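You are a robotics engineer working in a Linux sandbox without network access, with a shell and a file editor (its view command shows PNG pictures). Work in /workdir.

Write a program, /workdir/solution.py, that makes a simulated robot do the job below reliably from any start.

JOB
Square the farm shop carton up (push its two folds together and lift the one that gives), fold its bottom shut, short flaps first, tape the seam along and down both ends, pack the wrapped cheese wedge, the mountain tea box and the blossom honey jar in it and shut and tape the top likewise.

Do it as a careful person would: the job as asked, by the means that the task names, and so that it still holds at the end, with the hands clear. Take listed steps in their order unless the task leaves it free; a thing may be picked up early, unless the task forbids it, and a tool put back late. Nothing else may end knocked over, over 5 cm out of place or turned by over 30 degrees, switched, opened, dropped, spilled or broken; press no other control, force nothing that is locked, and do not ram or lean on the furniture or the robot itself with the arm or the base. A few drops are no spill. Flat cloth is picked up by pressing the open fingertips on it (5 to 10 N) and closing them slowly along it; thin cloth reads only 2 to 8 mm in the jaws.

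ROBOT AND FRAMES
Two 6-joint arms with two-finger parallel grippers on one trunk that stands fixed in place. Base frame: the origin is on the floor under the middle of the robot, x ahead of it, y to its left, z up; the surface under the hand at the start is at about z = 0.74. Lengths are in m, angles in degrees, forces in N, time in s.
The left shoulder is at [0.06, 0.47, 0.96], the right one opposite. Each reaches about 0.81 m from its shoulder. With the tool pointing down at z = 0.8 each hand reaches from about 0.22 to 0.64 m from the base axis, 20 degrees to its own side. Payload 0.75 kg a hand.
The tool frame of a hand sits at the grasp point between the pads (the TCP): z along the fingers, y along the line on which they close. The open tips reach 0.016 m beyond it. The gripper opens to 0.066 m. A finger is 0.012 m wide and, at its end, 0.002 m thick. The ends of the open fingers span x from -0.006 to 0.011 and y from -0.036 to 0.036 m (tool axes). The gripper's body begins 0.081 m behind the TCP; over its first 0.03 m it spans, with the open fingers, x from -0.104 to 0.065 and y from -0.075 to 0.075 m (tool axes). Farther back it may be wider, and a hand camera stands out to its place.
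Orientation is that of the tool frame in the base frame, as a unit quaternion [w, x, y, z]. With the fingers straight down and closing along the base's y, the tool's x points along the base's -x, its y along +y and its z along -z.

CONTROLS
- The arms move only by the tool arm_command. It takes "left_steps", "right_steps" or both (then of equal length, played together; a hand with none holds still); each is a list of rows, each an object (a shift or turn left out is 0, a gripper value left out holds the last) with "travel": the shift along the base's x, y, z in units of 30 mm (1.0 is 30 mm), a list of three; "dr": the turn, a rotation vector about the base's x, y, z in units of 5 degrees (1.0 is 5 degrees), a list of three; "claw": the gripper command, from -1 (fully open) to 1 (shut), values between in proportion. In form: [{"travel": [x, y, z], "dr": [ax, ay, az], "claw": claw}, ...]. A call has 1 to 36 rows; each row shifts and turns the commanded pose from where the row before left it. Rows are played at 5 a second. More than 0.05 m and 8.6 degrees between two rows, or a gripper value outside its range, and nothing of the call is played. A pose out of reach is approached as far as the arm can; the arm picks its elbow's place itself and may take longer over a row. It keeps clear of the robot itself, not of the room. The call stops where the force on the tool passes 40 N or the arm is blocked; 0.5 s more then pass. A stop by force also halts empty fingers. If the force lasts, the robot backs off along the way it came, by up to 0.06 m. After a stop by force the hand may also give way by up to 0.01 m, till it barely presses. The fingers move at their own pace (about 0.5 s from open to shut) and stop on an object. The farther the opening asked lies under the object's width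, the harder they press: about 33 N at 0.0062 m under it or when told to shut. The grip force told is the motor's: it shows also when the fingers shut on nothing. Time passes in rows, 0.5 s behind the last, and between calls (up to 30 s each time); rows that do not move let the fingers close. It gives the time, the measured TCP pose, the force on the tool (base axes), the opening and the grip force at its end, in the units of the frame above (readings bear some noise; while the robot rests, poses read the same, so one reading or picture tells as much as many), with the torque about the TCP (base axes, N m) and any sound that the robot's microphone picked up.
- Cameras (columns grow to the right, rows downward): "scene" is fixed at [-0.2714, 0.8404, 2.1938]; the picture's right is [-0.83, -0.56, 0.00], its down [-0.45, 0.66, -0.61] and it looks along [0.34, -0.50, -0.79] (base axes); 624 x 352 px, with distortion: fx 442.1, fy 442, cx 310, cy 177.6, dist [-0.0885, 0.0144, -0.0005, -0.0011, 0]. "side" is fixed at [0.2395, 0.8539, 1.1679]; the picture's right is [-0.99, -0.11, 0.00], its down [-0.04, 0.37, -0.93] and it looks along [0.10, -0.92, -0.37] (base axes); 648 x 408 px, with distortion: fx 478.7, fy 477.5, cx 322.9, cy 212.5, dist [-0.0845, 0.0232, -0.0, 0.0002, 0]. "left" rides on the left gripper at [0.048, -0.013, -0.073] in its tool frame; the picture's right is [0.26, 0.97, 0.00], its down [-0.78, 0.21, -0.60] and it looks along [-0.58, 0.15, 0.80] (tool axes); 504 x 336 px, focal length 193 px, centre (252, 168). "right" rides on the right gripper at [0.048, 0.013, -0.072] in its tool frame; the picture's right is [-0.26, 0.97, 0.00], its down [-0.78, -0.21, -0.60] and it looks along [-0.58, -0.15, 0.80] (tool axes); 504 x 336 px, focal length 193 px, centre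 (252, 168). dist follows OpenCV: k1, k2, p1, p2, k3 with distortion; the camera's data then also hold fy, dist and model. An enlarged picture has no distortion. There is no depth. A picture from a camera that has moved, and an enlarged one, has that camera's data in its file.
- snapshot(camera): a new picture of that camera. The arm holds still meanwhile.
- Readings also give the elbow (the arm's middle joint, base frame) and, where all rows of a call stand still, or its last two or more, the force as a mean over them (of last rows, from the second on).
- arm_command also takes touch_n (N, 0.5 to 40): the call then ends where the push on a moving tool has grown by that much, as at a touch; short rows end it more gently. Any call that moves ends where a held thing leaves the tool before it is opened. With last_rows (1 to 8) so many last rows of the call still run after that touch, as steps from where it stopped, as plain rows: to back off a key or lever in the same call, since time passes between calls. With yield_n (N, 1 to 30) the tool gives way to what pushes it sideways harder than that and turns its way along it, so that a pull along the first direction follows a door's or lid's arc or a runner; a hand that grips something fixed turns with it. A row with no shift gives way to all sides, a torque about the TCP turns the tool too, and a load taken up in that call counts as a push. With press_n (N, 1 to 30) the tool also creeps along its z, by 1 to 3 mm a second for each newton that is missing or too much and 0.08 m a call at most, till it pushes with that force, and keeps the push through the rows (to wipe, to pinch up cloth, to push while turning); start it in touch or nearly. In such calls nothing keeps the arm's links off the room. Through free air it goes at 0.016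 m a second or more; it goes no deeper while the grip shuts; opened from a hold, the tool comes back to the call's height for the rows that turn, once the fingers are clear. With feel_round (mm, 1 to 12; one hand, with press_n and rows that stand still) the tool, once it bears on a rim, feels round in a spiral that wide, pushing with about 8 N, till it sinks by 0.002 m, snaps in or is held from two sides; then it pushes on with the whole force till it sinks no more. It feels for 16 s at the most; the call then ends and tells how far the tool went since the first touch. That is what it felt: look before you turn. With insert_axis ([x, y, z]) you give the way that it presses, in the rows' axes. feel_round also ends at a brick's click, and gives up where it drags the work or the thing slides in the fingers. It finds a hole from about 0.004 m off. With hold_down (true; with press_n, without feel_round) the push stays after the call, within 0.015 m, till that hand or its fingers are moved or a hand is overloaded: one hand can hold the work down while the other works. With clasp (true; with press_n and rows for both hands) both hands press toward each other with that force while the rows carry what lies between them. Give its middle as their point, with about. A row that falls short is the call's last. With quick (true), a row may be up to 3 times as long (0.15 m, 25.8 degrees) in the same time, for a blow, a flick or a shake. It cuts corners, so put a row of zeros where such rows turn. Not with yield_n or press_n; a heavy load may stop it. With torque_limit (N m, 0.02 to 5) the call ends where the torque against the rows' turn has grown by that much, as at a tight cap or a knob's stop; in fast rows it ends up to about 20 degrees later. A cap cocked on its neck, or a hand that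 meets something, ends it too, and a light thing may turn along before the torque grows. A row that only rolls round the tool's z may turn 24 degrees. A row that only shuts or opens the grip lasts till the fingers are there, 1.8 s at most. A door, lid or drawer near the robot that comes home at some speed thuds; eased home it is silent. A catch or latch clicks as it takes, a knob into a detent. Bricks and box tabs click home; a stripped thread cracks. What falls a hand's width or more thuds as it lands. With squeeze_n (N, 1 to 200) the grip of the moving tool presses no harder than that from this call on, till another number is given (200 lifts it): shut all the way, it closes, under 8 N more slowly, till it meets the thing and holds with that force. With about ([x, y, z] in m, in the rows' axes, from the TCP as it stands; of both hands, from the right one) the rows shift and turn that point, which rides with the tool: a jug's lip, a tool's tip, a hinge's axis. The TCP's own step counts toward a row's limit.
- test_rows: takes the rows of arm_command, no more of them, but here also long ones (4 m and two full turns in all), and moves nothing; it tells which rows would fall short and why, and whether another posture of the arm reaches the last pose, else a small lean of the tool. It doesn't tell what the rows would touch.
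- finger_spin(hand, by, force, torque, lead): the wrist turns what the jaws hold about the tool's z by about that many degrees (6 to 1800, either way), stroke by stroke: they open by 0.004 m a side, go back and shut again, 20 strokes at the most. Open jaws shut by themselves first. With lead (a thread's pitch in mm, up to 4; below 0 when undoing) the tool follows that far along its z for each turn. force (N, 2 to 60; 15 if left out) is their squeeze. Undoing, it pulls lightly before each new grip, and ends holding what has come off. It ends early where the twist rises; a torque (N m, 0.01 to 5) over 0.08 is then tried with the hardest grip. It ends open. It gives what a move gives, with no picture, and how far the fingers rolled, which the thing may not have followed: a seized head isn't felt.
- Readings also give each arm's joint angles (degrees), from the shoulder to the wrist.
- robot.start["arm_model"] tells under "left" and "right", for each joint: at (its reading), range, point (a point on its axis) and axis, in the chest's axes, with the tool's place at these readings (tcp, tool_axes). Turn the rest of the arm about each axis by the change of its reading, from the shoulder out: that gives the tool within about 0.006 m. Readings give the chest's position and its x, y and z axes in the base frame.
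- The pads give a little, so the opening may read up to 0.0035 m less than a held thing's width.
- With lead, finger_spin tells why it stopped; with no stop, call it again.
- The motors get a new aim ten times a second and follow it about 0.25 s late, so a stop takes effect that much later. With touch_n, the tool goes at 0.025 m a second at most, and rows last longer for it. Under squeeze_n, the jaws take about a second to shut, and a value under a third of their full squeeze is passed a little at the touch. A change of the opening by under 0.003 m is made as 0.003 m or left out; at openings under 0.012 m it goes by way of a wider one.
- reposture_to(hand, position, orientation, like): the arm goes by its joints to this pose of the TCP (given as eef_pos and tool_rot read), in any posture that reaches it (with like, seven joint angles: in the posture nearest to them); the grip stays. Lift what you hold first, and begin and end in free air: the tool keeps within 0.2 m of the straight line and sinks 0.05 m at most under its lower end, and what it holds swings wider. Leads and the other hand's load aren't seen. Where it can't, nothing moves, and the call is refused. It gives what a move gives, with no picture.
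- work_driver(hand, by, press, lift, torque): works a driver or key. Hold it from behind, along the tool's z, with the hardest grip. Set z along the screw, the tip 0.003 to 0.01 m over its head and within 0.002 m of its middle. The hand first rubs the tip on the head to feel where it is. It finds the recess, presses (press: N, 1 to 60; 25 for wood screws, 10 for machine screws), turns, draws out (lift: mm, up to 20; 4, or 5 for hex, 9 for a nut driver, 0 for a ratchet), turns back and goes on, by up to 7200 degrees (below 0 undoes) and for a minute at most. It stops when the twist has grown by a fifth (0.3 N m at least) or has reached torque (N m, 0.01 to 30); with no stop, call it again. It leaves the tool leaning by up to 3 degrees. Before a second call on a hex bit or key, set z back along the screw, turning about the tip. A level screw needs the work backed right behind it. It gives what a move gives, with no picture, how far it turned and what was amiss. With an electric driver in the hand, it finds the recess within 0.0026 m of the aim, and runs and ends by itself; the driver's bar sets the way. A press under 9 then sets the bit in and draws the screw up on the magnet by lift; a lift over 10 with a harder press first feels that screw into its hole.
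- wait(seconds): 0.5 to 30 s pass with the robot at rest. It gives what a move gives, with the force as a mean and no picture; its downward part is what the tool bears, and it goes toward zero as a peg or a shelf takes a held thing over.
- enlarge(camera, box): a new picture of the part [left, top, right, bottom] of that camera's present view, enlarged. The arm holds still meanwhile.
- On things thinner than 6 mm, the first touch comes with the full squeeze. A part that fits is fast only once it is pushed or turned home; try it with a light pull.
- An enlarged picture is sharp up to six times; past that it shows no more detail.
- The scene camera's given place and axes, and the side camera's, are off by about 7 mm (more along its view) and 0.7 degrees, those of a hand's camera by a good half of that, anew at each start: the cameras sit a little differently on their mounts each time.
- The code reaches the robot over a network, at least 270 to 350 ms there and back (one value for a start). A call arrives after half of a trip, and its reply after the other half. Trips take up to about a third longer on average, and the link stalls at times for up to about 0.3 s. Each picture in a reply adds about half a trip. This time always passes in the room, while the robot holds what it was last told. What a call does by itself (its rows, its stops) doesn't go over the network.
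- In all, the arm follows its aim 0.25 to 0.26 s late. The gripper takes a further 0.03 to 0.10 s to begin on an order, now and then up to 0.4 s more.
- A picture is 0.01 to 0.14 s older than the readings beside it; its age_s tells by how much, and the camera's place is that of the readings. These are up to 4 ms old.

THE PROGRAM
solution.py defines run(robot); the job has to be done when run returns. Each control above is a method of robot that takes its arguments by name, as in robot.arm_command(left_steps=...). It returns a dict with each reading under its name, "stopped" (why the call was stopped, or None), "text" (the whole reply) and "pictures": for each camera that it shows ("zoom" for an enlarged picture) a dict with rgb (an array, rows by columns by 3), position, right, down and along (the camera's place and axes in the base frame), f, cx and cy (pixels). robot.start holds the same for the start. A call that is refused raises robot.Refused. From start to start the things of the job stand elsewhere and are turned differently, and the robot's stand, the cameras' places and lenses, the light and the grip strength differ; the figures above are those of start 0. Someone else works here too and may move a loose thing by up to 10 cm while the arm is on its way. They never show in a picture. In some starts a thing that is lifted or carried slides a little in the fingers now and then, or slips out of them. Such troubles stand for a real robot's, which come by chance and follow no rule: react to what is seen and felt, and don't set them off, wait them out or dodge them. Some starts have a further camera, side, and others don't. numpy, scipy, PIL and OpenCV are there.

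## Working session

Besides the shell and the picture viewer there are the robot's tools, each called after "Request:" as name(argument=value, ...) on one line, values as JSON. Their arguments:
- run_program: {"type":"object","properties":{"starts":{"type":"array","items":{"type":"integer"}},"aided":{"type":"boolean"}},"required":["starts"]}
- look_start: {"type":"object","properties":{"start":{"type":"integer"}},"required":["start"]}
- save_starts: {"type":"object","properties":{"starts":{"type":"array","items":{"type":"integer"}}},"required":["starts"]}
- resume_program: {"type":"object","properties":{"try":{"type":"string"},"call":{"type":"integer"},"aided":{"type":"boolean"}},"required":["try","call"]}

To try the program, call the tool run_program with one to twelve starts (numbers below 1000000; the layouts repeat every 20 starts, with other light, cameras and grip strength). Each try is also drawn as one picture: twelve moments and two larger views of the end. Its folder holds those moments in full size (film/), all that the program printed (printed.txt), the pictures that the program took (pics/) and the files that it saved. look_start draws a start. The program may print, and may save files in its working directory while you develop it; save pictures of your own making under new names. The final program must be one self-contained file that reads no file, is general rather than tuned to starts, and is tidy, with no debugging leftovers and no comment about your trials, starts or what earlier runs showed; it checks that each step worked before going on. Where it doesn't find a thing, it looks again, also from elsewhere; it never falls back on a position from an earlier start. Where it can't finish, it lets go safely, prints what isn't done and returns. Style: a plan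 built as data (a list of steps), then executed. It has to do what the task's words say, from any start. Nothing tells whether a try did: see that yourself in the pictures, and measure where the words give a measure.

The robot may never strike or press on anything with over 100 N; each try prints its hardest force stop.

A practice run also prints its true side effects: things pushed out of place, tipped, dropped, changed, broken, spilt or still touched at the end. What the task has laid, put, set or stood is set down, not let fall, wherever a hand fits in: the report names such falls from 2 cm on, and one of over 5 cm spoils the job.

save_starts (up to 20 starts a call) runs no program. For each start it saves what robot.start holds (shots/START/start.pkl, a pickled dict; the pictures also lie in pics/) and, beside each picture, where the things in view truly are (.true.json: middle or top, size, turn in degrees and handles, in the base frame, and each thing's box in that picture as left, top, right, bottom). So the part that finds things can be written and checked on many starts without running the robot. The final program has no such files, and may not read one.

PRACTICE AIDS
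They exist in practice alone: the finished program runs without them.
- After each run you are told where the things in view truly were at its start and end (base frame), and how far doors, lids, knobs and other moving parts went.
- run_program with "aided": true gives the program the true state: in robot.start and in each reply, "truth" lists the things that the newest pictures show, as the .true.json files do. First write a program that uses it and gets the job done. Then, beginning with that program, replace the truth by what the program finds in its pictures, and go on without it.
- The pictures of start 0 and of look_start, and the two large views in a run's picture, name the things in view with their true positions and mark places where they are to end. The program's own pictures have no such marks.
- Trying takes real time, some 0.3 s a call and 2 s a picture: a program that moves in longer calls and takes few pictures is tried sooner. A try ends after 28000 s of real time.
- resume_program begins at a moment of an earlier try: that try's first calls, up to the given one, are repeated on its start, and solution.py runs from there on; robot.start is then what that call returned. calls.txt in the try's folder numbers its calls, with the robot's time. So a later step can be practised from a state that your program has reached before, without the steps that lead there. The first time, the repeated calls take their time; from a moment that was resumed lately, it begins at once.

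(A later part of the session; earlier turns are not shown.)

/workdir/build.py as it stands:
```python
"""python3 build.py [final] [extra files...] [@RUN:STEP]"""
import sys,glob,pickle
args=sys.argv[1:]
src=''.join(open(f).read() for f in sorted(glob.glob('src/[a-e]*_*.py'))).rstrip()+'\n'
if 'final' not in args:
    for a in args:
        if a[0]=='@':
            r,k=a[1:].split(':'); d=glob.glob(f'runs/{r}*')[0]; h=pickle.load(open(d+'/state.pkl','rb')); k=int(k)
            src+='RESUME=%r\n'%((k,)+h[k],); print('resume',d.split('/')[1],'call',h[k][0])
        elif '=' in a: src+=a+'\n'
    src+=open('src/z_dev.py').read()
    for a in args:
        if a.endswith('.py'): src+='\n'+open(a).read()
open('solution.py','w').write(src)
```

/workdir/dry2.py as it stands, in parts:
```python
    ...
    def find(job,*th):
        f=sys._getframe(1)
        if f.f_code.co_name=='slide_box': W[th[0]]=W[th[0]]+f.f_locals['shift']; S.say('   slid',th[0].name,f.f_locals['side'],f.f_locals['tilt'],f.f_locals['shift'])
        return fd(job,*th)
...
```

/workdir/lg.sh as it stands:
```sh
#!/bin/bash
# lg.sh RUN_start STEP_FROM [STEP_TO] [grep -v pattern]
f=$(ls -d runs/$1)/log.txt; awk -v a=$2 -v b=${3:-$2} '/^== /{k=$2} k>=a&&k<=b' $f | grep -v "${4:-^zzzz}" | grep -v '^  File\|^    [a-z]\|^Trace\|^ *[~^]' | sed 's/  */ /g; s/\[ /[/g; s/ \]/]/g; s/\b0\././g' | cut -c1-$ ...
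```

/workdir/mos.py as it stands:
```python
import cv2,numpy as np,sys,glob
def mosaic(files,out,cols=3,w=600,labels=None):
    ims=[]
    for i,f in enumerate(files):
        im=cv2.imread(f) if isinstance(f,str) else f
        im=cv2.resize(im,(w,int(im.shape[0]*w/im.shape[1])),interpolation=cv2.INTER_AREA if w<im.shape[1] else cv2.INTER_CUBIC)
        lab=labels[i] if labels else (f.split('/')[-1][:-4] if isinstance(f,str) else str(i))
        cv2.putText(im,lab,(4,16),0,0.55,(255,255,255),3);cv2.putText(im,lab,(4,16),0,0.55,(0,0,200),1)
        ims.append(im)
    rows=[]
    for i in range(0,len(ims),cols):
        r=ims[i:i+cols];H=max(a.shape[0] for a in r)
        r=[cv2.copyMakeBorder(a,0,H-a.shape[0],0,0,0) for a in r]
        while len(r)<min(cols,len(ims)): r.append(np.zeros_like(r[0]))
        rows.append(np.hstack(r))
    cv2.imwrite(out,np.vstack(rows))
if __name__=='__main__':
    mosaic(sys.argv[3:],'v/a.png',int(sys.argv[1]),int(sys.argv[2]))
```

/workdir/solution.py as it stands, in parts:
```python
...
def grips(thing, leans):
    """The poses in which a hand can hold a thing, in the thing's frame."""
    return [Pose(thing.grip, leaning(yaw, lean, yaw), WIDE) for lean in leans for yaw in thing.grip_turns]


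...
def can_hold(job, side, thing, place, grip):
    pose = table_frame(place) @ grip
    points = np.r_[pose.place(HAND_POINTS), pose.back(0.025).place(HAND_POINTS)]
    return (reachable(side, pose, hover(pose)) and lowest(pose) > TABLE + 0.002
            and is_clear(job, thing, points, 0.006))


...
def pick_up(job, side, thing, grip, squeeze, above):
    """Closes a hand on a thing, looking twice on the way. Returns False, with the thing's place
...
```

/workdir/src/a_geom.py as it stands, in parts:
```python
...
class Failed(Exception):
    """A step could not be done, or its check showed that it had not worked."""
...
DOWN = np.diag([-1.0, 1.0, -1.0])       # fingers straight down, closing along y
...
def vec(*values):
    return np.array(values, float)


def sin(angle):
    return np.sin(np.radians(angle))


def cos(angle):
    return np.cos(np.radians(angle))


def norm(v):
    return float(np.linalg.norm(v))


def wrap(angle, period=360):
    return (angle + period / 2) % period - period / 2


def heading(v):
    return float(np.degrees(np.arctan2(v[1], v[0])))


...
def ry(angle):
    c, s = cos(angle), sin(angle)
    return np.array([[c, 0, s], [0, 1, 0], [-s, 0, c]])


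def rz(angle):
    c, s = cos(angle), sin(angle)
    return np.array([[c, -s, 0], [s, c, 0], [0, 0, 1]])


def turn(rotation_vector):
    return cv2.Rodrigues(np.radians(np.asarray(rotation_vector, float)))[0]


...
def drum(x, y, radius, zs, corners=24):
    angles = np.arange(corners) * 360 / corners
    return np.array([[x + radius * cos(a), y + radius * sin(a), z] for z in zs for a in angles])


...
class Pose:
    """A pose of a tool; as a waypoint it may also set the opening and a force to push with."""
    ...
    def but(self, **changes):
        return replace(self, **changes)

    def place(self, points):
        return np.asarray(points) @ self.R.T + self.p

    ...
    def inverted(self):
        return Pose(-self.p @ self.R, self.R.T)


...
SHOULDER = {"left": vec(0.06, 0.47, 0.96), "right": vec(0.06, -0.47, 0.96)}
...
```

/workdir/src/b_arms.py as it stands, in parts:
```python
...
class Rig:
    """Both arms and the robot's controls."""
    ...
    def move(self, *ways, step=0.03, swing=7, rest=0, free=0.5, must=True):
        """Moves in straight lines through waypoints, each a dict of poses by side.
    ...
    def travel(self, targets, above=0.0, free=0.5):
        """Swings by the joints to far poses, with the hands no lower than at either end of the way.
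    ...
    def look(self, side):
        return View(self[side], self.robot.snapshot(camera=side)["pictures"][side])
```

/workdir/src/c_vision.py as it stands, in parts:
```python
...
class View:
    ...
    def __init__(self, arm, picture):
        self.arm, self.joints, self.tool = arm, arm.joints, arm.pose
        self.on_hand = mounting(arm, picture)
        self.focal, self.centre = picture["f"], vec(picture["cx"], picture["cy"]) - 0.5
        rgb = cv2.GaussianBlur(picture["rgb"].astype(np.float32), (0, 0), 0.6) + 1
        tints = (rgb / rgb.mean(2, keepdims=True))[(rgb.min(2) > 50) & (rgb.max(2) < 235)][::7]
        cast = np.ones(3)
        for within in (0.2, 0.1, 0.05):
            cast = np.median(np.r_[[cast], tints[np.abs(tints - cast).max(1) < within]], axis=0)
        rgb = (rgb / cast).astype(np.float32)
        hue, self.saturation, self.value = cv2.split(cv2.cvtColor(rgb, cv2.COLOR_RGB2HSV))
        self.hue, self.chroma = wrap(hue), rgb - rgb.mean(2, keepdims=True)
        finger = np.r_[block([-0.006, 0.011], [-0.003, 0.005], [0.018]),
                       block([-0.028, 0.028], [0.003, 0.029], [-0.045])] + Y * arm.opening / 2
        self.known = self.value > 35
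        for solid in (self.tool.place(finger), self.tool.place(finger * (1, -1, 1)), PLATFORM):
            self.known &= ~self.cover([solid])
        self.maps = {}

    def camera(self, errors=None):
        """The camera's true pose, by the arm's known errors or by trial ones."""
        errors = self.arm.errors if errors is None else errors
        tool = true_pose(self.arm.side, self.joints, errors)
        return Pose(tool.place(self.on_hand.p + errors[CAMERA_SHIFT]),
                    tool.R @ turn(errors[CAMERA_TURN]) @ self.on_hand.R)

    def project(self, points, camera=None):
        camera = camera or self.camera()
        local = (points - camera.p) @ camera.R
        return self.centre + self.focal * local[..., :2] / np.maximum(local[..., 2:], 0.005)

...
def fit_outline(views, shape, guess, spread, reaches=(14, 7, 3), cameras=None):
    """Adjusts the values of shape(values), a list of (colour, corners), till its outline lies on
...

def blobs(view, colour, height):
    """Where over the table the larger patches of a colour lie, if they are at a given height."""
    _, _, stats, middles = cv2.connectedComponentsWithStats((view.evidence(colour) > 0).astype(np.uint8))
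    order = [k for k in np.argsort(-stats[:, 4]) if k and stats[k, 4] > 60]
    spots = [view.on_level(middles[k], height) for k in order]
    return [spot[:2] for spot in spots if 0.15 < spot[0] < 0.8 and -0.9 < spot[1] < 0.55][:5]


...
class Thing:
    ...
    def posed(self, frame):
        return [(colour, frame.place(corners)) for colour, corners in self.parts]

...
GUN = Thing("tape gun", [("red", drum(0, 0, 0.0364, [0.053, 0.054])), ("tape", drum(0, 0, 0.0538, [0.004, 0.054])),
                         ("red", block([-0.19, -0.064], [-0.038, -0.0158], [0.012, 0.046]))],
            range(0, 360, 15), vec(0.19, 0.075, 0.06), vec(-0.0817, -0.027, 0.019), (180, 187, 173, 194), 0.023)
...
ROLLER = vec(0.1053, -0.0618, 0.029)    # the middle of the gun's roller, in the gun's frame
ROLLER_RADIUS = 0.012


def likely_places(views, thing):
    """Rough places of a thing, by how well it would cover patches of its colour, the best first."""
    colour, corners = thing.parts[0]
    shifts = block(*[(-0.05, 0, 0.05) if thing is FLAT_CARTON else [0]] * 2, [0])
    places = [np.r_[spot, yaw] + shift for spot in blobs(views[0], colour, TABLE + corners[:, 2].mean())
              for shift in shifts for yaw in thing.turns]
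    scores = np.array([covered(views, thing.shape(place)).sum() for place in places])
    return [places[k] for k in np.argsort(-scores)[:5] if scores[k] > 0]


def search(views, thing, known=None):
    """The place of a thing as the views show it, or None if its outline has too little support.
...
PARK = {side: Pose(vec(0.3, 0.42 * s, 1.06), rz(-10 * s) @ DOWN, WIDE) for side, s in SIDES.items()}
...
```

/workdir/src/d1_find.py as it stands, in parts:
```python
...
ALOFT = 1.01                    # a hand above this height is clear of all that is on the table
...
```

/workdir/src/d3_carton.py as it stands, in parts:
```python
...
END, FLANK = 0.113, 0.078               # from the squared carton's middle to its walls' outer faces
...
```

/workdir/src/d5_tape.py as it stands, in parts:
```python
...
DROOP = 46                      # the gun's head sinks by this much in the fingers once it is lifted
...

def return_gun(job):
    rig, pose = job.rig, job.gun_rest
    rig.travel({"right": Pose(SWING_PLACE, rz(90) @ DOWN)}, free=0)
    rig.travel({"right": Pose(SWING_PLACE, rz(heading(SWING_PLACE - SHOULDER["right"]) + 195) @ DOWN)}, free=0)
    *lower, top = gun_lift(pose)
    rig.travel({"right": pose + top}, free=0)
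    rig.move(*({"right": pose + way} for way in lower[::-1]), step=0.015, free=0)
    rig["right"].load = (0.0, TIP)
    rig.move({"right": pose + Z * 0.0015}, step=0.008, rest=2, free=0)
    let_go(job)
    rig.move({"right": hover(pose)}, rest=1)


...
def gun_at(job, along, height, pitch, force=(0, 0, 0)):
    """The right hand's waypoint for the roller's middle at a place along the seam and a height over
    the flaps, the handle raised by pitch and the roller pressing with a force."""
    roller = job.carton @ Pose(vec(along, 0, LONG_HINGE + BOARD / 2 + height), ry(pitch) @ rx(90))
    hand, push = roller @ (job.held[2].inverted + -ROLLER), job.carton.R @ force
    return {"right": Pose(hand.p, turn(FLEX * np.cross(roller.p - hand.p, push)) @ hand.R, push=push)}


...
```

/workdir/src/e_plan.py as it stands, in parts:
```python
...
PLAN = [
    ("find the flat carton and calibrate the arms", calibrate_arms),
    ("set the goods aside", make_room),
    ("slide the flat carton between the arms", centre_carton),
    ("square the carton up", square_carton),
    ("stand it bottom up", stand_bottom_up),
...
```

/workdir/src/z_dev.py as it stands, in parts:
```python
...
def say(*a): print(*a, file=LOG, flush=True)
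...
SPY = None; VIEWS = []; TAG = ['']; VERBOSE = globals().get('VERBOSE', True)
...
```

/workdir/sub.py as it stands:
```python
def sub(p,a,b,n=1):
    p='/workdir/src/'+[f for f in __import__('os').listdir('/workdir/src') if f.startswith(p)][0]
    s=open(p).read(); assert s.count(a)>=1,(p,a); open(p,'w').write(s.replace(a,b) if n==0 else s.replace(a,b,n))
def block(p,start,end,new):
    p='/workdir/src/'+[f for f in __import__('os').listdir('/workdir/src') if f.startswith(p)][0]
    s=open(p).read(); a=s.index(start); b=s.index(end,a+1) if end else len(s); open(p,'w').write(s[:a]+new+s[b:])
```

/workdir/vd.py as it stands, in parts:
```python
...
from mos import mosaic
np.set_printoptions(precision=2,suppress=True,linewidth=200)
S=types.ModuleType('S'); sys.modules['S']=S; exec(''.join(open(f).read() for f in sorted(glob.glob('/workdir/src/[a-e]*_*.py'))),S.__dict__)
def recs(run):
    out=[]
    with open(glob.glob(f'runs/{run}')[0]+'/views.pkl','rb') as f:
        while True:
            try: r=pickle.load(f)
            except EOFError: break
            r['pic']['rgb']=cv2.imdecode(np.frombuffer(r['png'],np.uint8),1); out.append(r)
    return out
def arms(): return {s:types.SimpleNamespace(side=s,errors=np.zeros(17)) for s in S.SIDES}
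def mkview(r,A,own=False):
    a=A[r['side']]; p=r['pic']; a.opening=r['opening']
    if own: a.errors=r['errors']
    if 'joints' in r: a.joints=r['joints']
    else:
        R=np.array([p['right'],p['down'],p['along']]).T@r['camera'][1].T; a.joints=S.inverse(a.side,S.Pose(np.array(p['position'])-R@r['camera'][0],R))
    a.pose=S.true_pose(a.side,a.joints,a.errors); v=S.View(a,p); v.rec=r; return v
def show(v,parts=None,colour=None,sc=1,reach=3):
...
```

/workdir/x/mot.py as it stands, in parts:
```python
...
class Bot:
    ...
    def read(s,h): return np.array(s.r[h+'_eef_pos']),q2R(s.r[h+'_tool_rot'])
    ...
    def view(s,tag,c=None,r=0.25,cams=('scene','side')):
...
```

Request:
resume_program(try="052_start10", call=151, aided=true)

```text
start 10: the program ran to its end; ended at 506 s after 18 calls; force stops 0; side effects: parcel back bottom is still touched; parcel front bottom is still touched; parcel gun is still touched; picture: runs/053_start10/film.png
truly, at the start (base frame, m): farm shop carton middle [0.375, -0.125, 0.742], turned -90.0 degrees; wrapped cheese wedge middle [0.377, 0.276, 0.76], turned -153.0 degrees; farm shop carton inside top [0.33, -0.125, 0.818], turned -90.0 degrees; mountain tea box middle [0.527, 0.107, 0.76], turned -171.0 degrees; blossom honey jar middle [0.384, 0.109, 0.771], turned -175.0 degrees; farm shop carton left bottom flap middle [0.29, -0.09, 0.748], turned to 0.0 degrees (shut 90.0, open 0.0); farm shop carton left wall middle [0.375, -0.09, 0.748], turned to 2.0 degrees (shut 90.0, open 0.0); farm shop carton front bottom flap middle [0.286, -0.125, 0.742], turned to 0.0 degrees (shut 90.0, open 0.0); farm shop carton left top flap middle [0.46, -0.09, 0.748], turned to 0.0 degrees (shut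 90.0, open 0.0); farm shop carton front top flap middle [0.464, -0.125, 0.742], turned to 0.0 degrees (shut 90.0, open 0.0); farm shop carton back bottom flap middle [0.286, -0.275, 0.751], turned to 0.0 degrees (shut 90.0, open 0.0); farm shop carton back wall middle [0.375, -0.275, 0.751], turned to 178.0 degrees (shut 90.0, open 0.0); farm shop carton right bottom flap middle [0.29, -0.31, 0.744], turned to -0.0 degrees (shut 90.0, open 0.0); farm shop carton right wall middle [0.375, -0.31, 0.744], turned to 2.0 degrees (shut 90.0, open 0.0); farm shop carton back top flap middle [0.464, -0.275, 0.751], turned to 0.0 degrees (shut 90.0, open 0.0); farm shop carton right top flap middle [0.46, -0.31, 0.744], turned to -0.0 degrees (shut 90.0, open 0.0)
truly, at the end (base frame, m): farm shop carton middle [0.335, -0.088, 0.867], turned -19.0 degrees; wrapped cheese wedge middle [0.57, 0.25, 0.76], turned 0.0 degrees; farm shop carton inside top [0.36, -0.016, 0.911], turned -19.0 degrees; mountain tea box middle [0.255, 0.196, 0.76], turned -90.0 degrees; blossom honey jar middle [0.574, 0.151, 0.771], turned -178.0 degrees; farm shop carton left bottom flap middle [0.288, 0.011, 0.911], turned to 93.7 degrees (shut 90.0, open 0.0); farm shop carton back bottom flap middle [0.366, 0.023, 0.917], turned to 90.3 degrees (shut 90.0, open 0.0); farm shop carton left wall middle [0.251, 0.022, 0.866], turned to 92.4 degrees (shut 90.0, open 0.0); red tape gun middle [0.486, -0.091, 1.104], turned -83.0 degrees; farm shop carton front bottom flap middle [0.348, -0.052, 0.917], turned to 90.5 degrees (shut 90.0, open 0.0); farm shop carton back wall middle [0.379, 0.059, 0.867], turned to 87.6 degrees (shut 90.0, open 0.0); farm shop carton right bottom flap middle [0.426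, -0.04, 0.909], turned to 96.3 degrees (shut 90.0, open 0.0); farm shop carton left top flap middle [0.252, 0.022, 0.782], turned to -0.0 degrees (shut 90.0, open 0.0); farm shop carton back top flap middle [0.379, 0.059, 0.778], turned to -0.5 degrees (shut 90.0, open 0.0); farm shop carton front top flap middle [0.336, -0.087, 0.778], turned to 1.8 degrees (shut 90.0, open 0.0); farm shop carton right wall middle [0.463, -0.051, 0.867], turned to 92.4 degrees (shut 90.0, open 0.0)
truly, parts that move: farm shop carton left bottom flap turns from 90 (shut) to 0 (open) degrees: 0 at the start, 0 to 153.8 on the way, 93.7 at the end; farm shop carton left wall turns from 90 (shut) to 0 (open) degrees: 2 at the start, 2 to 135 on the way, 92.4 at the end; farm shop carton front bottom flap turns from 90 (shut) to 0 (open) degrees: 0 at the start, -0.8 to 90.5 on the way, 90.5 at the end; farm shop carton left top flap turns from 90 (shut) to 0 (open) degrees: 0 at the start, 0 to 0 on the way, -0 at the end; farm shop carton front top flap turns from 90 (shut) to 0 (open) degrees: 0 at the start, 0 to 2.1 on the way, 1.8 at the end; farm shop carton back bottom flap turns from 90 (shut) to 0 (open) degrees: 0 at the start, 0 to 90.3 on the way, 90.3 at the end; farm shop carton back wall turns from 90 (shut) to 0 (open) degrees: 178 at the start, 45 to 178 on the way, 87.6 at the end; farm shop carton right bottom flap turns from 90 (shut) to 0 (open) degrees: -0 at the start, -0 to 158.3 on the way, 96.3 at the end
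FAILED 9 tape the bottom's far end Failed('the tape gun is not in the hand as it should be')
calls 169
```

```bash
cd /workdir; ./lg.sh 053_start10 8 9; cat > t12.py <<'E'
# gun-in-hand views: python3 t12.py RUN:call ...
from vd import *
import sys
A=arms(); ims=[]
for a in sys.argv[1:]:
    run,n=a.split(':'); r=[r for r in recs(run) if r['n']==int(n)][0]; v=mkview(r,A,True)
    known=S.Pose(np.zeros(3),S.ry(-S.DROOP))@S.grips(S.GUN,[0])[0].inverted
    ims+=[show(v,None,None),show(v,S.GUN.posed(v.tool@known),'tape')]; print(r['truth'].get('red tape gun'))
mosaic(ims,'v/a.png',2,620)
E
python3 t12.py 053_start10:169
```

```text
== 8 take the tape gun (call 151)
 c152 r [.299 -.419 1.063] e [-.6 .6 3.1] [.2 -.5 -.4] F [5 2 1] w .066 q [13 -22 112 -4 92 1]
 c153 r [.274 -.457 1.075] e [-.1 -.8 -.4] [.1 -.5 .] F [6 0 2] w .066 q [17 -30 116 -18 93 16]
 search c154 tape gun [.437 -.516 9.537] true []
 c155 r [.345 -.462 1.04] e [-.1 -1.4 .3] [-.1 .3 -.1] F [-5 0 -3] w .066 q [12 -16 112 -17 84 13]
 search c156 tape gun [.437 -.516 9.579] true []
 c157 r [.359 -.554 .883] e [-1.9 2.5 -1.4] [-.2 .4 -.1] F [1 0 4] w .066 q [-14 2 124 -4 56 154]
 search c158 tape gun [.433 -.515 10.76] true ([.394, -.536, .769], 10.0, 0)
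 c159 r [.353 -.556 .818] e [-4.6 .8 -.5] [-.1 . .1] F [2 -1 3] w .066 q [-15 10 129 -4 43 152]
 search c160 tape gun [.433 -.515 10.677] true ([.394, -.536, .769], 10.0, 0)
 c161 r [.356 -.557 .789] e [-1.9 -.6 -.4] [-.3 -. -.1] F [1 -1 4] w .066 q [-15 16 130 -4 37 152]
 c162 r [.355 -.554 .758] e [-3.1 2.3 -.6] [.2 .8 -.6] F [-5 1 8] w .0657 q [-15 21 130 -4 32 152]
 c164 r [.411 -.546 .987] e [3.6 1.6 -1.7] [.3 .6 .2] F [2 -2 -10] w .0196 q [-11 2 102 -4 79 155]
 c165 r [.375 -.45 1.098] e [4.8 .4 -1.8] [-.2 .5 -.2] F [2 0 -9] w .0196 q [5 -8 92 -4 99 164]
== 9 tape the bottom's far end (call 165)
 c167 r [.373 -.447 1.105] e [3.1 2.9 4.6] [.8 -.1 .3] F [1 -1 -5] w .0196 q [5 -8 91 -3 99 -88]
 c168 r [.474 -.038 1.133] e [2.8 4.5 -3.7] [.2 .9 .2] F [-9 -9 -8] w .0196 q [45 20 62 4 54 -38]
<run_path>.Failed: the tape gun is not in the hand as it should be

{'name': 'red tape gun', 'centre': [0.486, -0.091, 1.104], 'size': [0.307, 0.125, 0.058], 'yaw': -83.0, 'tilt': 58, 'foot_top_z': [0.948, 1.26], 'handles': [[0.463, -0.032, 1.175]]}
```

View /workdir/v/a.png

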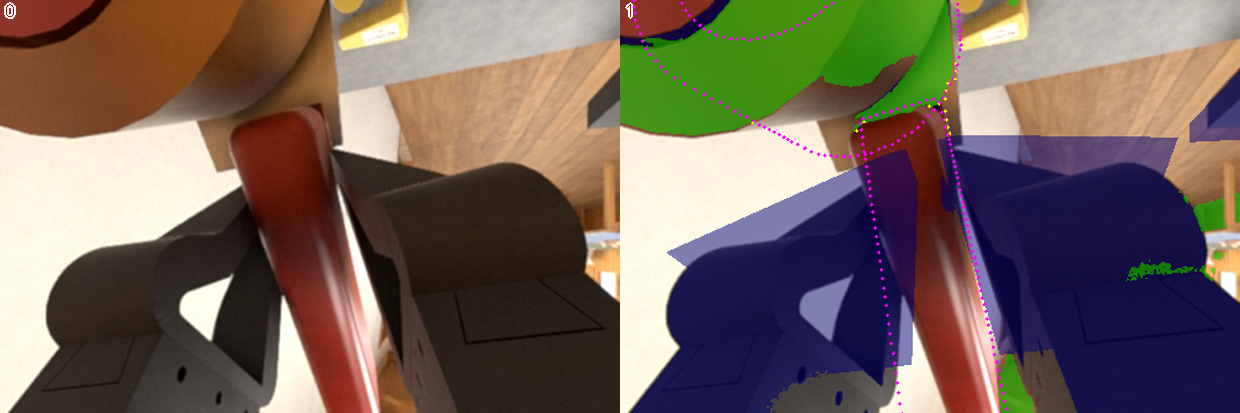

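```bash
cd /workdir; grep -n "def inhand" -A14 x/lib.py | cut -c1-250; cat >> t12.py <<'E'
    t=r['truth']['red tape gun']; T=v.tool; c=T.inverted.place(np.array(t['centre'])+[0.002,.006,0]); h=T.inverted.place(np.array(t['handles'][0])+[0.002,.006,0]); print(c,h)
    print(known.place(S.vec(-.0367,-.0098,.029)),known.place(S.vec(-.1301,-.0268,.029)))
    def pose(x): return S.Pose(x[3:],S.turn(x[:3]))@known
    ims=[]
    for d in (0,7,14,21):
        f=S.fit_outline([v],lambda x:S.GUN.posed(v.tool@pose(x)),(0,d,0,0,0,0),(3,8,3,.003,.001,.003),(30,15,7,3)); print(d,f.values*[1,1,1,1e3,1e3,1e3],f.support,f.matched,f.in_sight,pose(f.values).place(S.vec(-.0367,-.0098,.029)))
        ims.append(show(v,S.GUN.posed(v.tool@pose(f.values)),'red'))
mosaic(ims,'v/a.png',2,620)
E
sed -i 's/precision=2/precision=3/' vd.py; python3 t12.py 053_start10:169
```

```text
19:def inhand(b,h='right'):
20-    b.tr(b.rb.snapshot(camera=h)); p,R=b.pose(h)
21-    if not hasattr(b.rb.rb,'enlarge') or b.rb.rb.Refused is ValueError: b.mem['r']=b.mem['G']@(ROLLER-[-0.045,-0.0175,-0.01]); return
22-    c,G=gunpose(b,R@b.mem['G']); b.mem['G']=R.T@G; b.mem['r']=R.T@(c+G@ROLLER-p)
23-    b.say('   gun c%d'%b.rb.n,'roller',c+G@ROLLER,'grip',G.T@(p-c),'rel',logR(b.mem['G']@b.mem['G0'].T).round(0),'M',b.r[h+'_moment'],'w',b.r[h+'_grip_width'],[k for k in b.T if 'tape' in k and 'gun' not in k])
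24-    return c,G
25-def gunR(t,psi):
26-    t=unit(t); n=A([0,0,1.]); a=np.radians(psi); X=-(np.cos(a)*t+np.sin(a)*n); Z=np.cross(n,t); return np.c_[X,np.cross(Z,X),Z]
27-def gunat(b,p,t,psi):
28-    R=gunR(t,psi)@b.mem['G'].T; return A(p)-R@b.mem['r'],R
29-def cfit(b):
30-    T={}
31-    for cam in('scene','side','left','right'):
32-        r=b.rb.snapshot(camera=cam); b.tr(r); T.update({t['name'].replace('farm shop carton ',''):t for t in r.get('truth') or []})
33-        if sum(k.endswith(('flap','wall')) for k in T)>=7 and any(k.endswith('wall') for k in T): break  File "/workdir/t12.py", line 10
    t=r['truth']['red tape gun']; T=v.tool; c=T.inverted.place(np.array(t['centre'])+[0.002,.006,0]); h=T.inverted.place(np.array(t['handles'][0])+[0.002,.006,0]); print(c,h)
IndentationError: unexpected indent
```

```bash
cd /workdir; python3 - <<'E'
s=open('t12.py').read().replace("mosaic(ims,'v/a.png',2,620)\n    t=r","    t=r",1); open('t12.py','w').write(s)
E
python3 t12.py 053_start10:169
```

```text
{'name': 'red tape gun', 'centre': [0.486, -0.091, 1.104], 'size': [0.307, 0.125, 0.058], 'yaw': -83.0, 'tilt': 58, 'foot_top_z': [0.948, 1.26], 'handles': [[0.463, -0.032, 1.175]]}
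[ 0.054 -0.017 -0.002] [-0.036 -0.002 -0.026]
[ 0.038 -0.017  0.025] [-0.026 -0.    -0.042]
0 [-1.784 15.261  1.694  3.867 -0.656 -1.062] 0.23423423423423423 [26] [106] [ 0.048 -0.016  0.014]
7 [-2.271 15.925  2.46   3.916 -1.124 -0.152] 0.2222222222222222 [28] [121] [ 0.049 -0.016  0.014]
14 [ 1.835 18.535 -0.183  3.626  1.154  3.662] 0.20491803278688525 [25] [117] [ 0.048 -0.017  0.015]
21 [-0.877 29.541  1.313 -0.195  0.22   3.443] 0.1897810218978102 [26] [132] [ 0.046 -0.016  0.007]
```

```bash
cd /workdir
python3 - <<'E'
from sub import *
block('d5_','DROOP =','def return_gun','''DROOP = 44                      # the gun's head is let sink by this much, which steadies it in the fingers
FLEX = 7                        # degrees by which it gives in the fingers, per N m
NOSE = 0.196                    # from the grip to where the head rests on the table
SWING_PLACE = vec(0.37, -0.45, 1.1)


def take_gun(job):
    """Lifts the gun's handle in a light grip while its head stays down, and then grips it hard."""
    rig, arm = job.rig, job.rig["right"]
    rig.travel({"right": PARK["right"]}, above=ALOFT)
    find(job, GUN)
    for _ in range(5):
        grip = next((grip for grip in grips(GUN, (0, -10)) if can_hold(job, "right", GUN, job.places[GUN], grip)), None)
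        if grip is None:
            raise Failed("the tape gun is out of the right hand's reach")
        if pick_up(job, "right", GUN, grip, 10, 0.9):
            break
    else:
        raise Failed("the tape gun could not be picked up")
    job.gun_rest = pose = arm.aim.but(opening=None)
    arm.load = (0.15, np.zeros(3))
    rig.move(*({"right": pose + way} for way in gun_lift(pose)), step=0.012, rest=2, free=0)
    rig.grip("right", 0)
    arm.load = (0.25, vec(0.04, 0, 0.05))
    rig.travel({"right": Pose(SWING_PLACE, rz(heading(SWING_PLACE - SHOULDER["right"]) + 195) @ DOWN)},
               above=0.97, free=0)
    job.held = ("right", GUN, Pose(np.zeros(3), ry(-DROOP)) @ grips(GUN, [0])[0].inverted)


def gun_lift(pose):
    """The hand's way up from the gun's resting place, leaving the head where it is."""
    return [NOSE * (pose.R[:, 0] * (1 - cos(angle)) + Z * sin(angle)) for angle in np.linspace(0, DROOP, 5)[1:]]


''')
sub('d5_','''    rig.travel({"right": pose + top}, free=0)
''','''    rig.travel({"right": pose + top}, above=0.97, free=0)
''')
E
cat > /tmp/x1.py <<'E'
def gsnap(job, tag):
    v = job.rig.look('right'); t = SPY.fresh.get('red tape gun')
    if t:
        c = v.tool.inverted.place(np.array(t['centre'])); h = v.tool.inverted.place(np.array(t['handles'][0])); d = c - h
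        say('   G c%d' % SPY.n, tag, c, h, 'droop %.0f' % heading(d[[0, 2]]), 'ff', SPY.last.get('right_finger_force'))
def measure_gun(job):
    gsnap(job, 'm'); job.rig['right'].contact = job.held[2].place(ROLLER)
_grip = Rig.grip
def probe(job):
    rig = job.rig; wall = END + ROLLER_RADIUS
    gsnap(job, 'swing')
    rig.travel({"right": Pose(SWING_PLACE, rz(90) @ DOWN)}, free=0); gsnap(job, 'swing90')
    rig.travel(gun_at(job, wall + 0.02, 0.03, 70), free=0); gsnap(job, 'far')
    rig.move(gun_at(job, wall + 0.015, -0.044, 76), step=0.012, rest=2); gsnap(job, 'far low')
    rig.move(gun_at(job, wall + 0.02, 0.05, 70)); rig.move(gun_at(job, 0.05, 0.06, 60)); gsnap(job, 'top')
PLAN[9] = ('probe', probe); LAST = 9
E
python3 build.py @052_start10:8 /tmp/x1.py
```

```text
resume 052_start10 call 151
```

Request:
resume_program(try="052_start10", call=151, aided=true)

```text
start 10: the program ran to its end; ended at 520 s after 26 calls; force stops 0; side effects: parcel back bottom is still touched; parcel front bottom is still touched; parcel gun is still touched; picture: runs/054_start10/film.png
truly, at the start (base frame, m): farm shop carton middle [0.375, -0.125, 0.742], turned -90.0 degrees; wrapped cheese wedge middle [0.377, 0.276, 0.76], turned -153.0 degrees; farm shop carton inside top [0.33, -0.125, 0.818], turned -90.0 degrees; mountain tea box middle [0.527, 0.107, 0.76], turned -171.0 degrees; blossom honey jar middle [0.384, 0.109, 0.771], turned -175.0 degrees; farm shop carton left bottom flap middle [0.29, -0.09, 0.748], turned to 0.0 degrees (shut 90.0, open 0.0); farm shop carton left wall middle [0.375, -0.09, 0.748], turned to 2.0 degrees (shut 90.0, open 0.0); farm shop carton front bottom flap middle [0.286, -0.125, 0.742], turned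 to 0.0 degrees (shut 90.0, open 0.0); farm shop carton left top flap middle [0.46, -0.09, 0.748], turned to 0.0 degrees (shut 90.0, open 0.0); farm shop carton front top flap middle [0.464, -0.125, 0.742], turned to 0.0 degrees (shut 90.0, open 0.0); farm shop carton back bottom flap middle [0.286, -0.275, 0.751], turned to 0.0 degrees (shut 90.0, open 0.0); farm shop carton back wall middle [0.375, -0.275, 0.751], turned to 178.0 degrees (shut 90.0, open 0.0); farm shop carton right bottom flap middle [0.29, -0.31, 0.744], turned to -0.0 degrees (shut 90.0, open 0.0); farm shop carton right wall middle [0.375, -0.31, 0.744], turned to 2.0 degrees (shut 90.0, open 0.0); farm shop carton back top flap middle [0.464, -0.275, 0.751], turned to 0.0 degrees (shut 90.0, open 0.0); farm shop carton right top flap middle [0.46, -0.31, 0.744], turned to -0.0 degrees (shut 90.0, open 0.0)
truly, at the end (base frame, m): farm shop carton middle [0.335, -0.088, 0.867], turned -19.0 degrees; wrapped cheese wedge middle [0.57, 0.25, 0.76], turned 0.0 degrees; farm shop carton inside top [0.36, -0.016, 0.911], turned -19.0 degrees; mountain tea box middle [0.255, 0.196, 0.76], turned -90.0 degrees; blossom honey jar middle [0.574, 0.151, 0.771], turned -178.0 degrees; farm shop carton left bottom flap middle [0.288, 0.011, 0.911], turned to 93.7 degrees (shut 90.0, open 0.0); farm shop carton back bottom flap middle [0.367, 0.023, 0.917], turned to 90.3 degrees (shut 90.0, open 0.0); farm shop carton left wall middle [0.251, 0.022, 0.866], turned to 92.4 degrees (shut 90.0, open 0.0); red tape gun middle [0.383, -0.036, 1.118], turned -24.0 degrees; farm shop carton front bottom flap middle [0.348, -0.052, 0.917], turned to 90.5 degrees (shut 90.0, open 0.0); farm shop carton back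 wall middle [0.379, 0.059, 0.867], turned to 87.6 degrees (shut 90.0, open 0.0); farm shop carton right bottom flap middle [0.426, -0.04, 0.909], turned to 96.3 degrees (shut 90.0, open 0.0); farm shop carton left top flap middle [0.251, 0.022, 0.782], turned to -0.0 degrees (shut 90.0, open 0.0); farm shop carton back top flap middle [0.379, 0.059, 0.778], turned to -0.4 degrees (shut 90.0, open 0.0); farm shop carton front top flap middle [0.336, -0.087, 0.778], turned to 1.8 degrees (shut 90.0, open 0.0); farm shop carton right wall middle [0.463, -0.051, 0.867], turned to 92.4 degrees (shut 90.0, open 0.0)
truly, parts that move: farm shop carton left bottom flap turns from 90 (shut) to 0 (open) degrees: 0 at the start, 0 to 93.7 on the way, 93.7 at the end; farm shop carton left wall turns from 90 (shut) to 0 (open) degrees: 2 at the start, 2 to 92.4 on the way, 92.4 at the end; farm shop carton front bottom flap turns from 90 (shut) to 0 (open) degrees: 0 at the start, 0 to 90.5 on the way, 90.5 at the end; farm shop carton left top flap turns from 90 (shut) to 0 (open) degrees: 0 at the start, 0 to 0 on the way, -0 at the end; farm shop carton front top flap turns from 90 (shut) to 0 (open) degrees: 0 at the start, 0 to 1.8 on the way, 1.8 at the end; farm shop carton back bottom flap turns from 90 (shut) to 0 (open) degrees: 0 at the start, 0 to 90.3 on the way, 90.3 at the end; farm shop carton back wall turns from 90 (shut) to 0 (open) degrees: 178 at the start, 87.6 to 178 on the way, 87.6 at the end; farm shop carton right bottom flap turns from 90 (shut) to 0 (open) degrees: -0 at the start, -0 to 96.3 on the way, 96.3 at the end
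calls 177
```

```bash
cd /workdir; ./lg.sh 054_start10 8 9 | tail -16
```

```text
 search c160 tape gun [.433 -.515 10.816] true ([.394, -.536, .769], 10.0, 0)
 c161 r [.356 -.557 .788] e [-1.7 -.2 -.7] [. . -.] F [1 0 4] w .066 q [-15 16 130 -4 37 151]
 c162 r [.357 -.556 .758] e [-.6 .6 -.9] [-.1 .1 -.1] F [0 0 5] w .066 q [-15 21 130 -4 32 152]
 c164 r [.413 -.545 .894] e [1.3 1.6 -1.2] [. .6 .1] F [-2 1 -8] w .0196 q [-11 9 112 -4 62 156]
 c166 r [.375 -.45 1.1] e [4.7 .1 .3] [-.3 .3 .] F [4 0 -8] w .0193 q [5 -8 91 -4 99 164]
== 9 probe (call 166)
 G c167 swing [.047 -.015 .025] [-.022 .001 -.039] droop 43 ff None
 c169 r [.373 -.448 1.105] e [3.3 2.2 4.6] [.6 -.4 .2] F [-2 0 -7] w .0193 q [5 -8 91 -4 99 -88]
 G c170 swing90 [.061 -.012 .025] [-.008 .004 -.039] droop 43 ff None
 c171 r [.474 -.042 1.135] e [2.2 .8 -2.] [.3 .5 .2] F [-10 -9 -8] w .0193 q [44 18 65 6 51 -41]
 G c172 far [.061 -.017 .018] [-.008 -.001 -.045] droop 43 ff None
 c173 r [.489 -.049 1.061] e [3.1 -1.8 -3.9] [-.1 .5 -.1] F [0 0 0] w .0193 q [41 21 74 16 43 -48]
 G c174 far low [.06 -.017 .018] [-.01 -.001 -.046] droop 43 ff None
 c175 r [.475 -.043 1.148] e [3. -.5 -8.8] [-.3 .9 .1] F [4 2 -9] w .0193 q [44 19 61 5 55 -40]
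 c176 r [.351 .005 1.156] e [-.2 6. -2.3] [-. .3 .6] F [6 13 -1] w .0193 q [64 9 76 -24 48 -15]
 G c177 top [.059 -.019 .017] [-.01 -.003 -.046] droop 42 ff None
```

```bash
cd /workdir; cat > t12.py <<'E'
# gun-in-hand views: python3 t12.py RUN:call ...
from vd import *
import sys
A=arms(); ims=[]
for a in sys.argv[1:]:
    run,n=a.split(':'); r=[r for r in recs(run) if r['n']==int(n)][0]; v=mkview(r,A,True)
    known=S.Pose(S.vec(.012,0,.001),S.ry(-43))@S.grips(S.GUN,[0])[0].inverted
    ims+=[show(v,S.GUN.posed(v.tool@known))]
mosaic(ims,'v/a.png',2,620)
E
python3 t12.py 054_start10:167 054_start10:170 054_start10:174 054_start10:177
```

```text
(no output)
```

View /workdir/v/a.png

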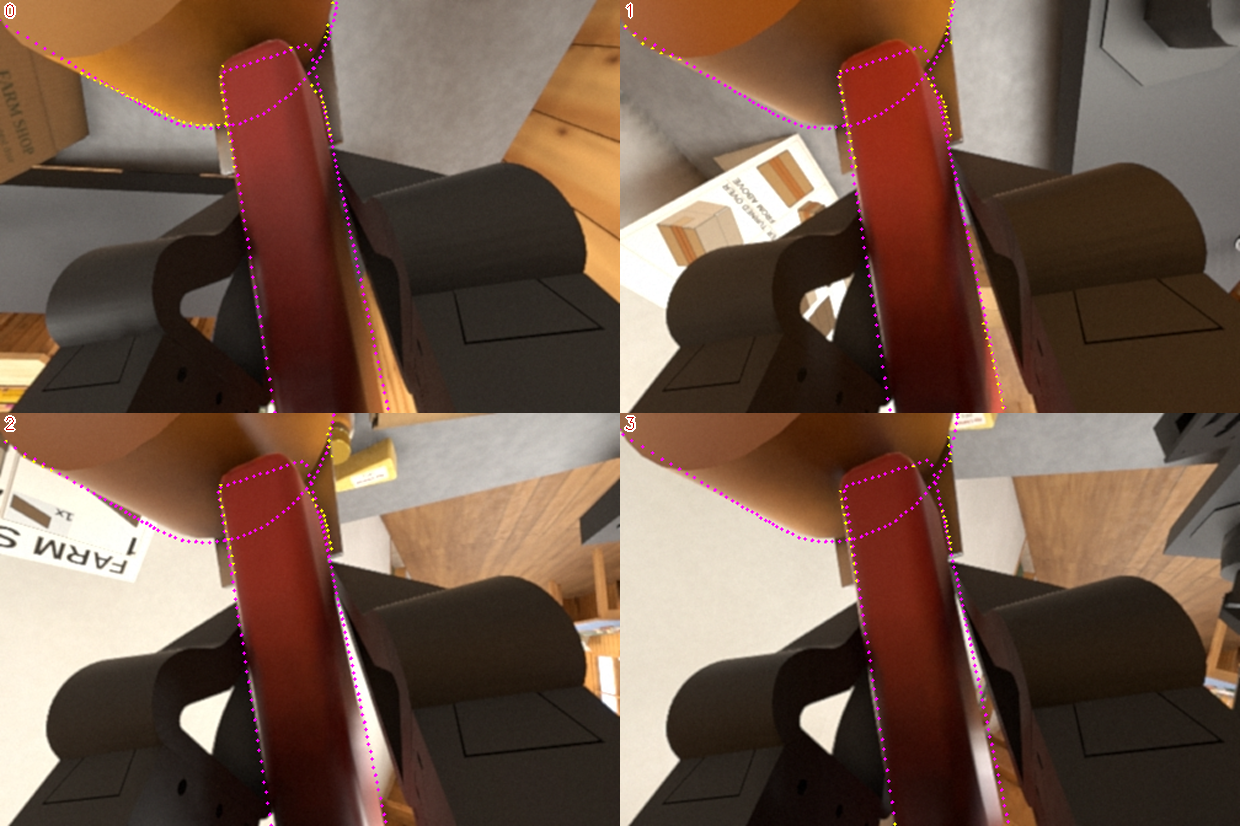

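```bash
cd /workdir; python3 - <<'E'
from sub import *
sub('c_','''        self.hue, self.chroma = wrap(hue), rgb - rgb.mean(2, keepdims=True)
''','''        self.hue, self.chroma, self.tones = wrap(hue), rgb - rgb.mean(2, keepdims=True), np.log(rgb + 15)
''')
sub('c_','''def blobs(''','''def contrast(view, strokes, camera, gap):
    """How well short strokes in space lie on edges of any kind, from 0 to 1."""
    ends = view.project(strokes, camera)
    along = ends[:, 1] - ends[:, 0]
    across = along[:, ::-1] * (gap, -gap) / np.linalg.norm(along, axis=1, keepdims=True)
    sides = np.float32([ends.mean(1) + across, ends.mean(1) - across])
    one, other = cv2.remap(view.tones, sides, None, cv2.INTER_LINEAR, borderMode=cv2.BORDER_REPLICATE)
    change = np.linalg.norm(one - other, axis=1)
    return float(np.mean(change / (change + 0.12 * gap)))


def blobs(''')
sub('c_','''ROLLER_RADIUS = 0.012
''','''ROLLER_RADIUS = 0.012


def strokes_along(points):
    return np.stack([points[:-1], points[1:]], axis=1)


RIM = drum(0, 0, 0.0538, [0], 144)
GUN_EDGES = np.concatenate([strokes_along(points) for points in (     # as the hand that holds it sees them
    RIM[62:79] + Z * 0.004, RIM[60:72] + Z * 0.054, RIM[86:92] + Z * 0.004,
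    np.linspace(RIM[60] + Z * 0.006, RIM[60] + Z * 0.052, 20),
    np.linspace((-0.0622, -0.033, 0.045), (-0.0622, -0.02, 0.045), 12),
    np.linspace((-0.066, -0.0158, 0.0455), (-0.125, -0.0158, 0.0455), 20))])
''')
E
cat > t12.py <<'E'
from vd import *
import sys
A=arms(); ims=[]
for a in sys.argv[1:]:
    run,n=a.split(':'); r=[r for r in recs(run) if r['n']==int(n)][0]; v=mkview(r,A,True)
    known=S.Pose(S.vec(.012,0,.001),S.ry(-43))@S.grips(S.GUN,[0])[0].inverted
    im=show(v,sc=2); G=v.tool@known
    for s in v.project(G.place(S.GUN_EDGES)): cv2.circle(im,tuple(np.int32((s.mean(0)+.5)*2)),2,(255,0,255),-1)
    for z in (.004,.054):
      for k in range(48,100,4): cv2.putText(im,str(k),tuple(np.int32((v.project(G.place(S.RIM[k]+S.Z*z))+.5)*2)),0,.4,(0,255,0))
    ims+=[im[:500,:700]]
mosaic(ims,'v/a.png',2,700)
E
python3 t12.py 054_start10:167 054_start10:174
```

```text
(no output)
```

View /workdir/v/a.png

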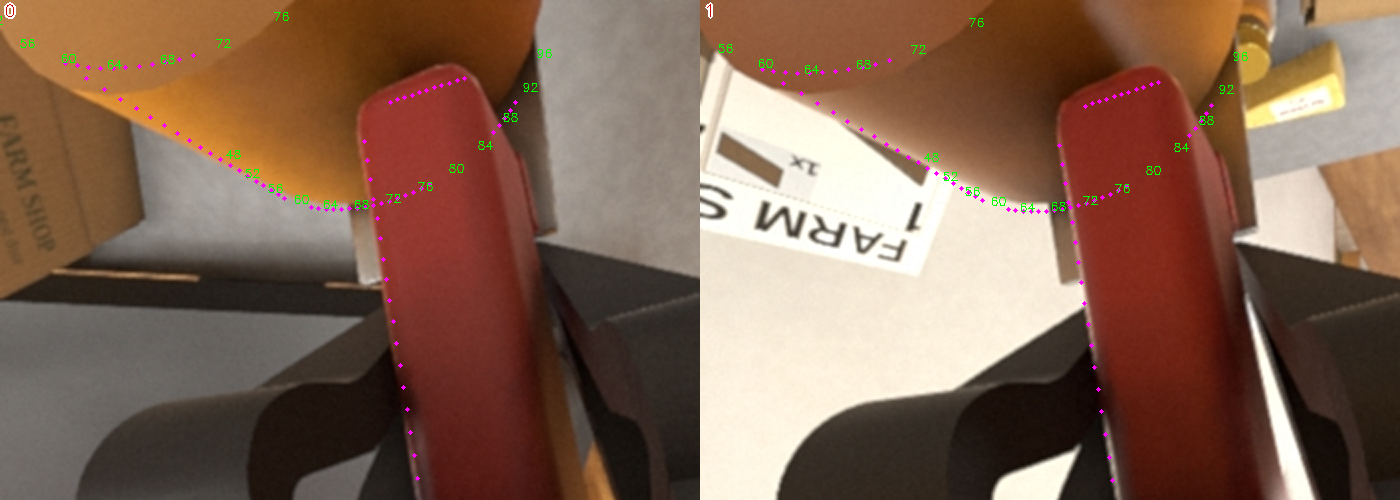

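```bash
cd /workdir; cat > t13.py <<'E'
from vd import *
from scipy.optimize import differential_evolution as de
A=arms(); V=[mkview(r,A,True) for r in recs('054_start10') if r['n'] in (167,170,174,177)]; Z=S.Z
def edges(R,hx,hy,sl):
    RIM=S.drum(0,0,R,[0],144)
    return np.concatenate([S.strokes_along(p) for p in (RIM[59:70]+Z*.004,RIM[58:76]+Z*.054,RIM[91:100]+Z*.004,np.linspace(RIM[58]+Z*.006,RIM[58]+Z*.052,20),
      np.linspace((hx+sl,-.032,.0445),(hx-sl,-.021,.0445),12),np.linspace((-.066,hy,.045),(-.105,hy,.045),20))])
G0=S.grips(S.GUN,[0])[0].inverted; C=[v.tool.inverted@v.camera() for v in V]
def pose(x): return S.Pose(np.array(x[1:4]),S.ry(-x[0]))@G0
def f(x): E=pose(np.r_[43,x[:3]]).place(edges(*x[3:])); return -np.mean([S.contrast(v,E,c,1.5) for v,c in zip(V,C)])
r=de(f,[(.006,.018),(-.003,.003),(-.005,.005),(.053,.056),(-.064,-.057),(-.018,-.013),(-.001,.001)],seed=0,maxiter=150,tol=1e-4); print(r.x*1000,r.fun)
E=edges(*r.x[3:]); ims=[]
for v,c in zip(V,C):
  for gap in (1.5,3):
    t=time.time(); q=de(lambda x:-S.contrast(v,pose(x).place(E),c,gap),[(30,56),(-.01,.03),(-.003,.003),(-.01,.01)],seed=0,popsize=40,maxiter=100,polish=False); print(gap,q.x*[1,1e3,1e3,1e3],q.fun,pose(q.x).place(S.ROLLER),round(time.time()-t,1))
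  im=show(v,sc=2)
  for s in v.project(pose(q.x).place(E),c): cv2.circle(im,tuple(np.int32((s.mean(0)+.5)*2)),2,(255,0,255),-1)
  ims+=[im[:500,:700]]
mosaic(ims[::2],'v/a.png',2,700)
E
python3 t13.py
```

```text
[ 11.964  -1.449   5.     53.186 -58.263 -15.318   0.152] -0.5750373154878616
1.5 [38.59  12.145 -0.22  -0.413] -0.6171038746833801 [0.165 0.035 0.108] 0.5
3 [38.209 11.943 -0.841  1.059] -0.5738667249679565 [0.165 0.034 0.109] 0.4
1.5 [43.577 11.806 -1.702  9.325] -0.5950484275817871 [0.154 0.033 0.131] 0.4
3 [42.929 11.7   -1.359  9.161] -0.5387718081474304 [0.155 0.033 0.129] 0.3
1.5 [38.771 11.862  0.969  1.026] -0.6317266821861267 [0.164 0.036 0.11 ] 0.4
3 [37.721 11.801  0.828  1.777] -0.580890417098999 [0.166 0.036 0.108] 0.3
1.5 [38.142 12.386  0.09   0.047] -0.6216434836387634 [0.166 0.035 0.108] 0.4
3 [37.392 12.102 -0.126  1.29 ] -0.5772755742073059 [0.167 0.035 0.107] 0.4
```

```bash
cd /workdir; cat > t13.py <<'E'
from vd import *
from scipy.optimize import differential_evolution as de
A=arms(); V=[mkview(r,A,True) for r in recs('054_start10') if r['n'] in (167,170,174,177)]; Z=S.Z
def edges(R,hx,hy,zt,zb,hz):
    RIM=S.drum(0,0,R,[0],144)
    return np.concatenate([S.strokes_along(p) for p in (RIM[59:70]+Z*zb,RIM[58:76]+Z*zt,RIM[91:100]+Z*zb,np.linspace(RIM[58]+Z*zb,RIM[58]+Z*zt,20),
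      np.linspace((hx,-.032,.0445),(hx,-.021,.0445),12),np.linspace((-.066,hy,hz),(-.125,hy,hz),40))])
G0=S.grips(S.GUN,[0])[0].inverted; C=[v.tool.inverted@v.camera() for v in V]
def pose(x): return S.Pose(np.array(x[1:4]),S.ry(-x[0]))@G0
def f(x): E=pose(np.r_[43,x[0],0,0]).place(edges(*x[1:])); return -np.mean([S.contrast(v,E,c,1.5) for v,c in zip(V,C)])
r=de(f,[(.006,.018),(.052,.057),(-.064,-.055),(-.018,-.013),(.048,.06),(0,.01),(.038,.047)],seed=0,maxiter=200,tol=1e-4); print(r.x*1000,r.fun)
E=edges(*r.x[1:]); ims=[]
for v,c in zip(V,C):
  for gap in (1.5,3):
    t=time.time(); q=de(lambda x:-S.contrast(v,pose(x).place(E),c,gap),[(30,56),(-.01,.03),(-.001,.001),(-.01,.01)],seed=0,popsize=40,maxiter=100,polish=False); print(gap,q.x*[1,1e3,1e3,1e3],q.fun,pose(q.x).place(S.ROLLER),round(time.time()-t,1))
  im=show(v,sc=2)
  for s in v.project(pose(q.x).place(E),c): cv2.circle(im,tuple(np.int32((s.mean(0)+.5)*2)),2,(255,0,255),-1)
  ims+=[im[:,:700]]
mosaic(ims[::2],'v/a.png',2,600)
E
python3 t13.py
```

```text
[ 11.223  52.42  -57.413 -13.029  48.059   9.     40.114] -0.6366564631462097
1.5 [43.585 11.228 -0.402  0.342] -0.6589305400848389 [0.154 0.034 0.122] 0.3
3 [43.332 11.093 -0.753  0.554] -0.6056384444236755 [0.154 0.034 0.122] 0.3
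1.5 [46.268 10.712 -0.916  5.346] -0.6453666090965271 [0.147 0.034 0.134] 0.4
3 [45.935 10.798 -0.789  5.433] -0.5853360891342163 [0.148 0.034 0.133] 0.3
1.5 [42.622 11.1    0.774  1.018] -0.6774421334266663 [0.155 0.036 0.12 ] 0.4
3 [46.022 11.211 -0.932  5.99 ] -0.6190760731697083 [0.148 0.034 0.134] 0.4
1.5 [41.125 11.403  0.128 -0.912] -0.6849619150161743 [0.159 0.035 0.115] 0.4
3 [40.3   11.364  0.447 -0.962] -0.6433589458465576 [0.16  0.035 0.112] 0.3
```

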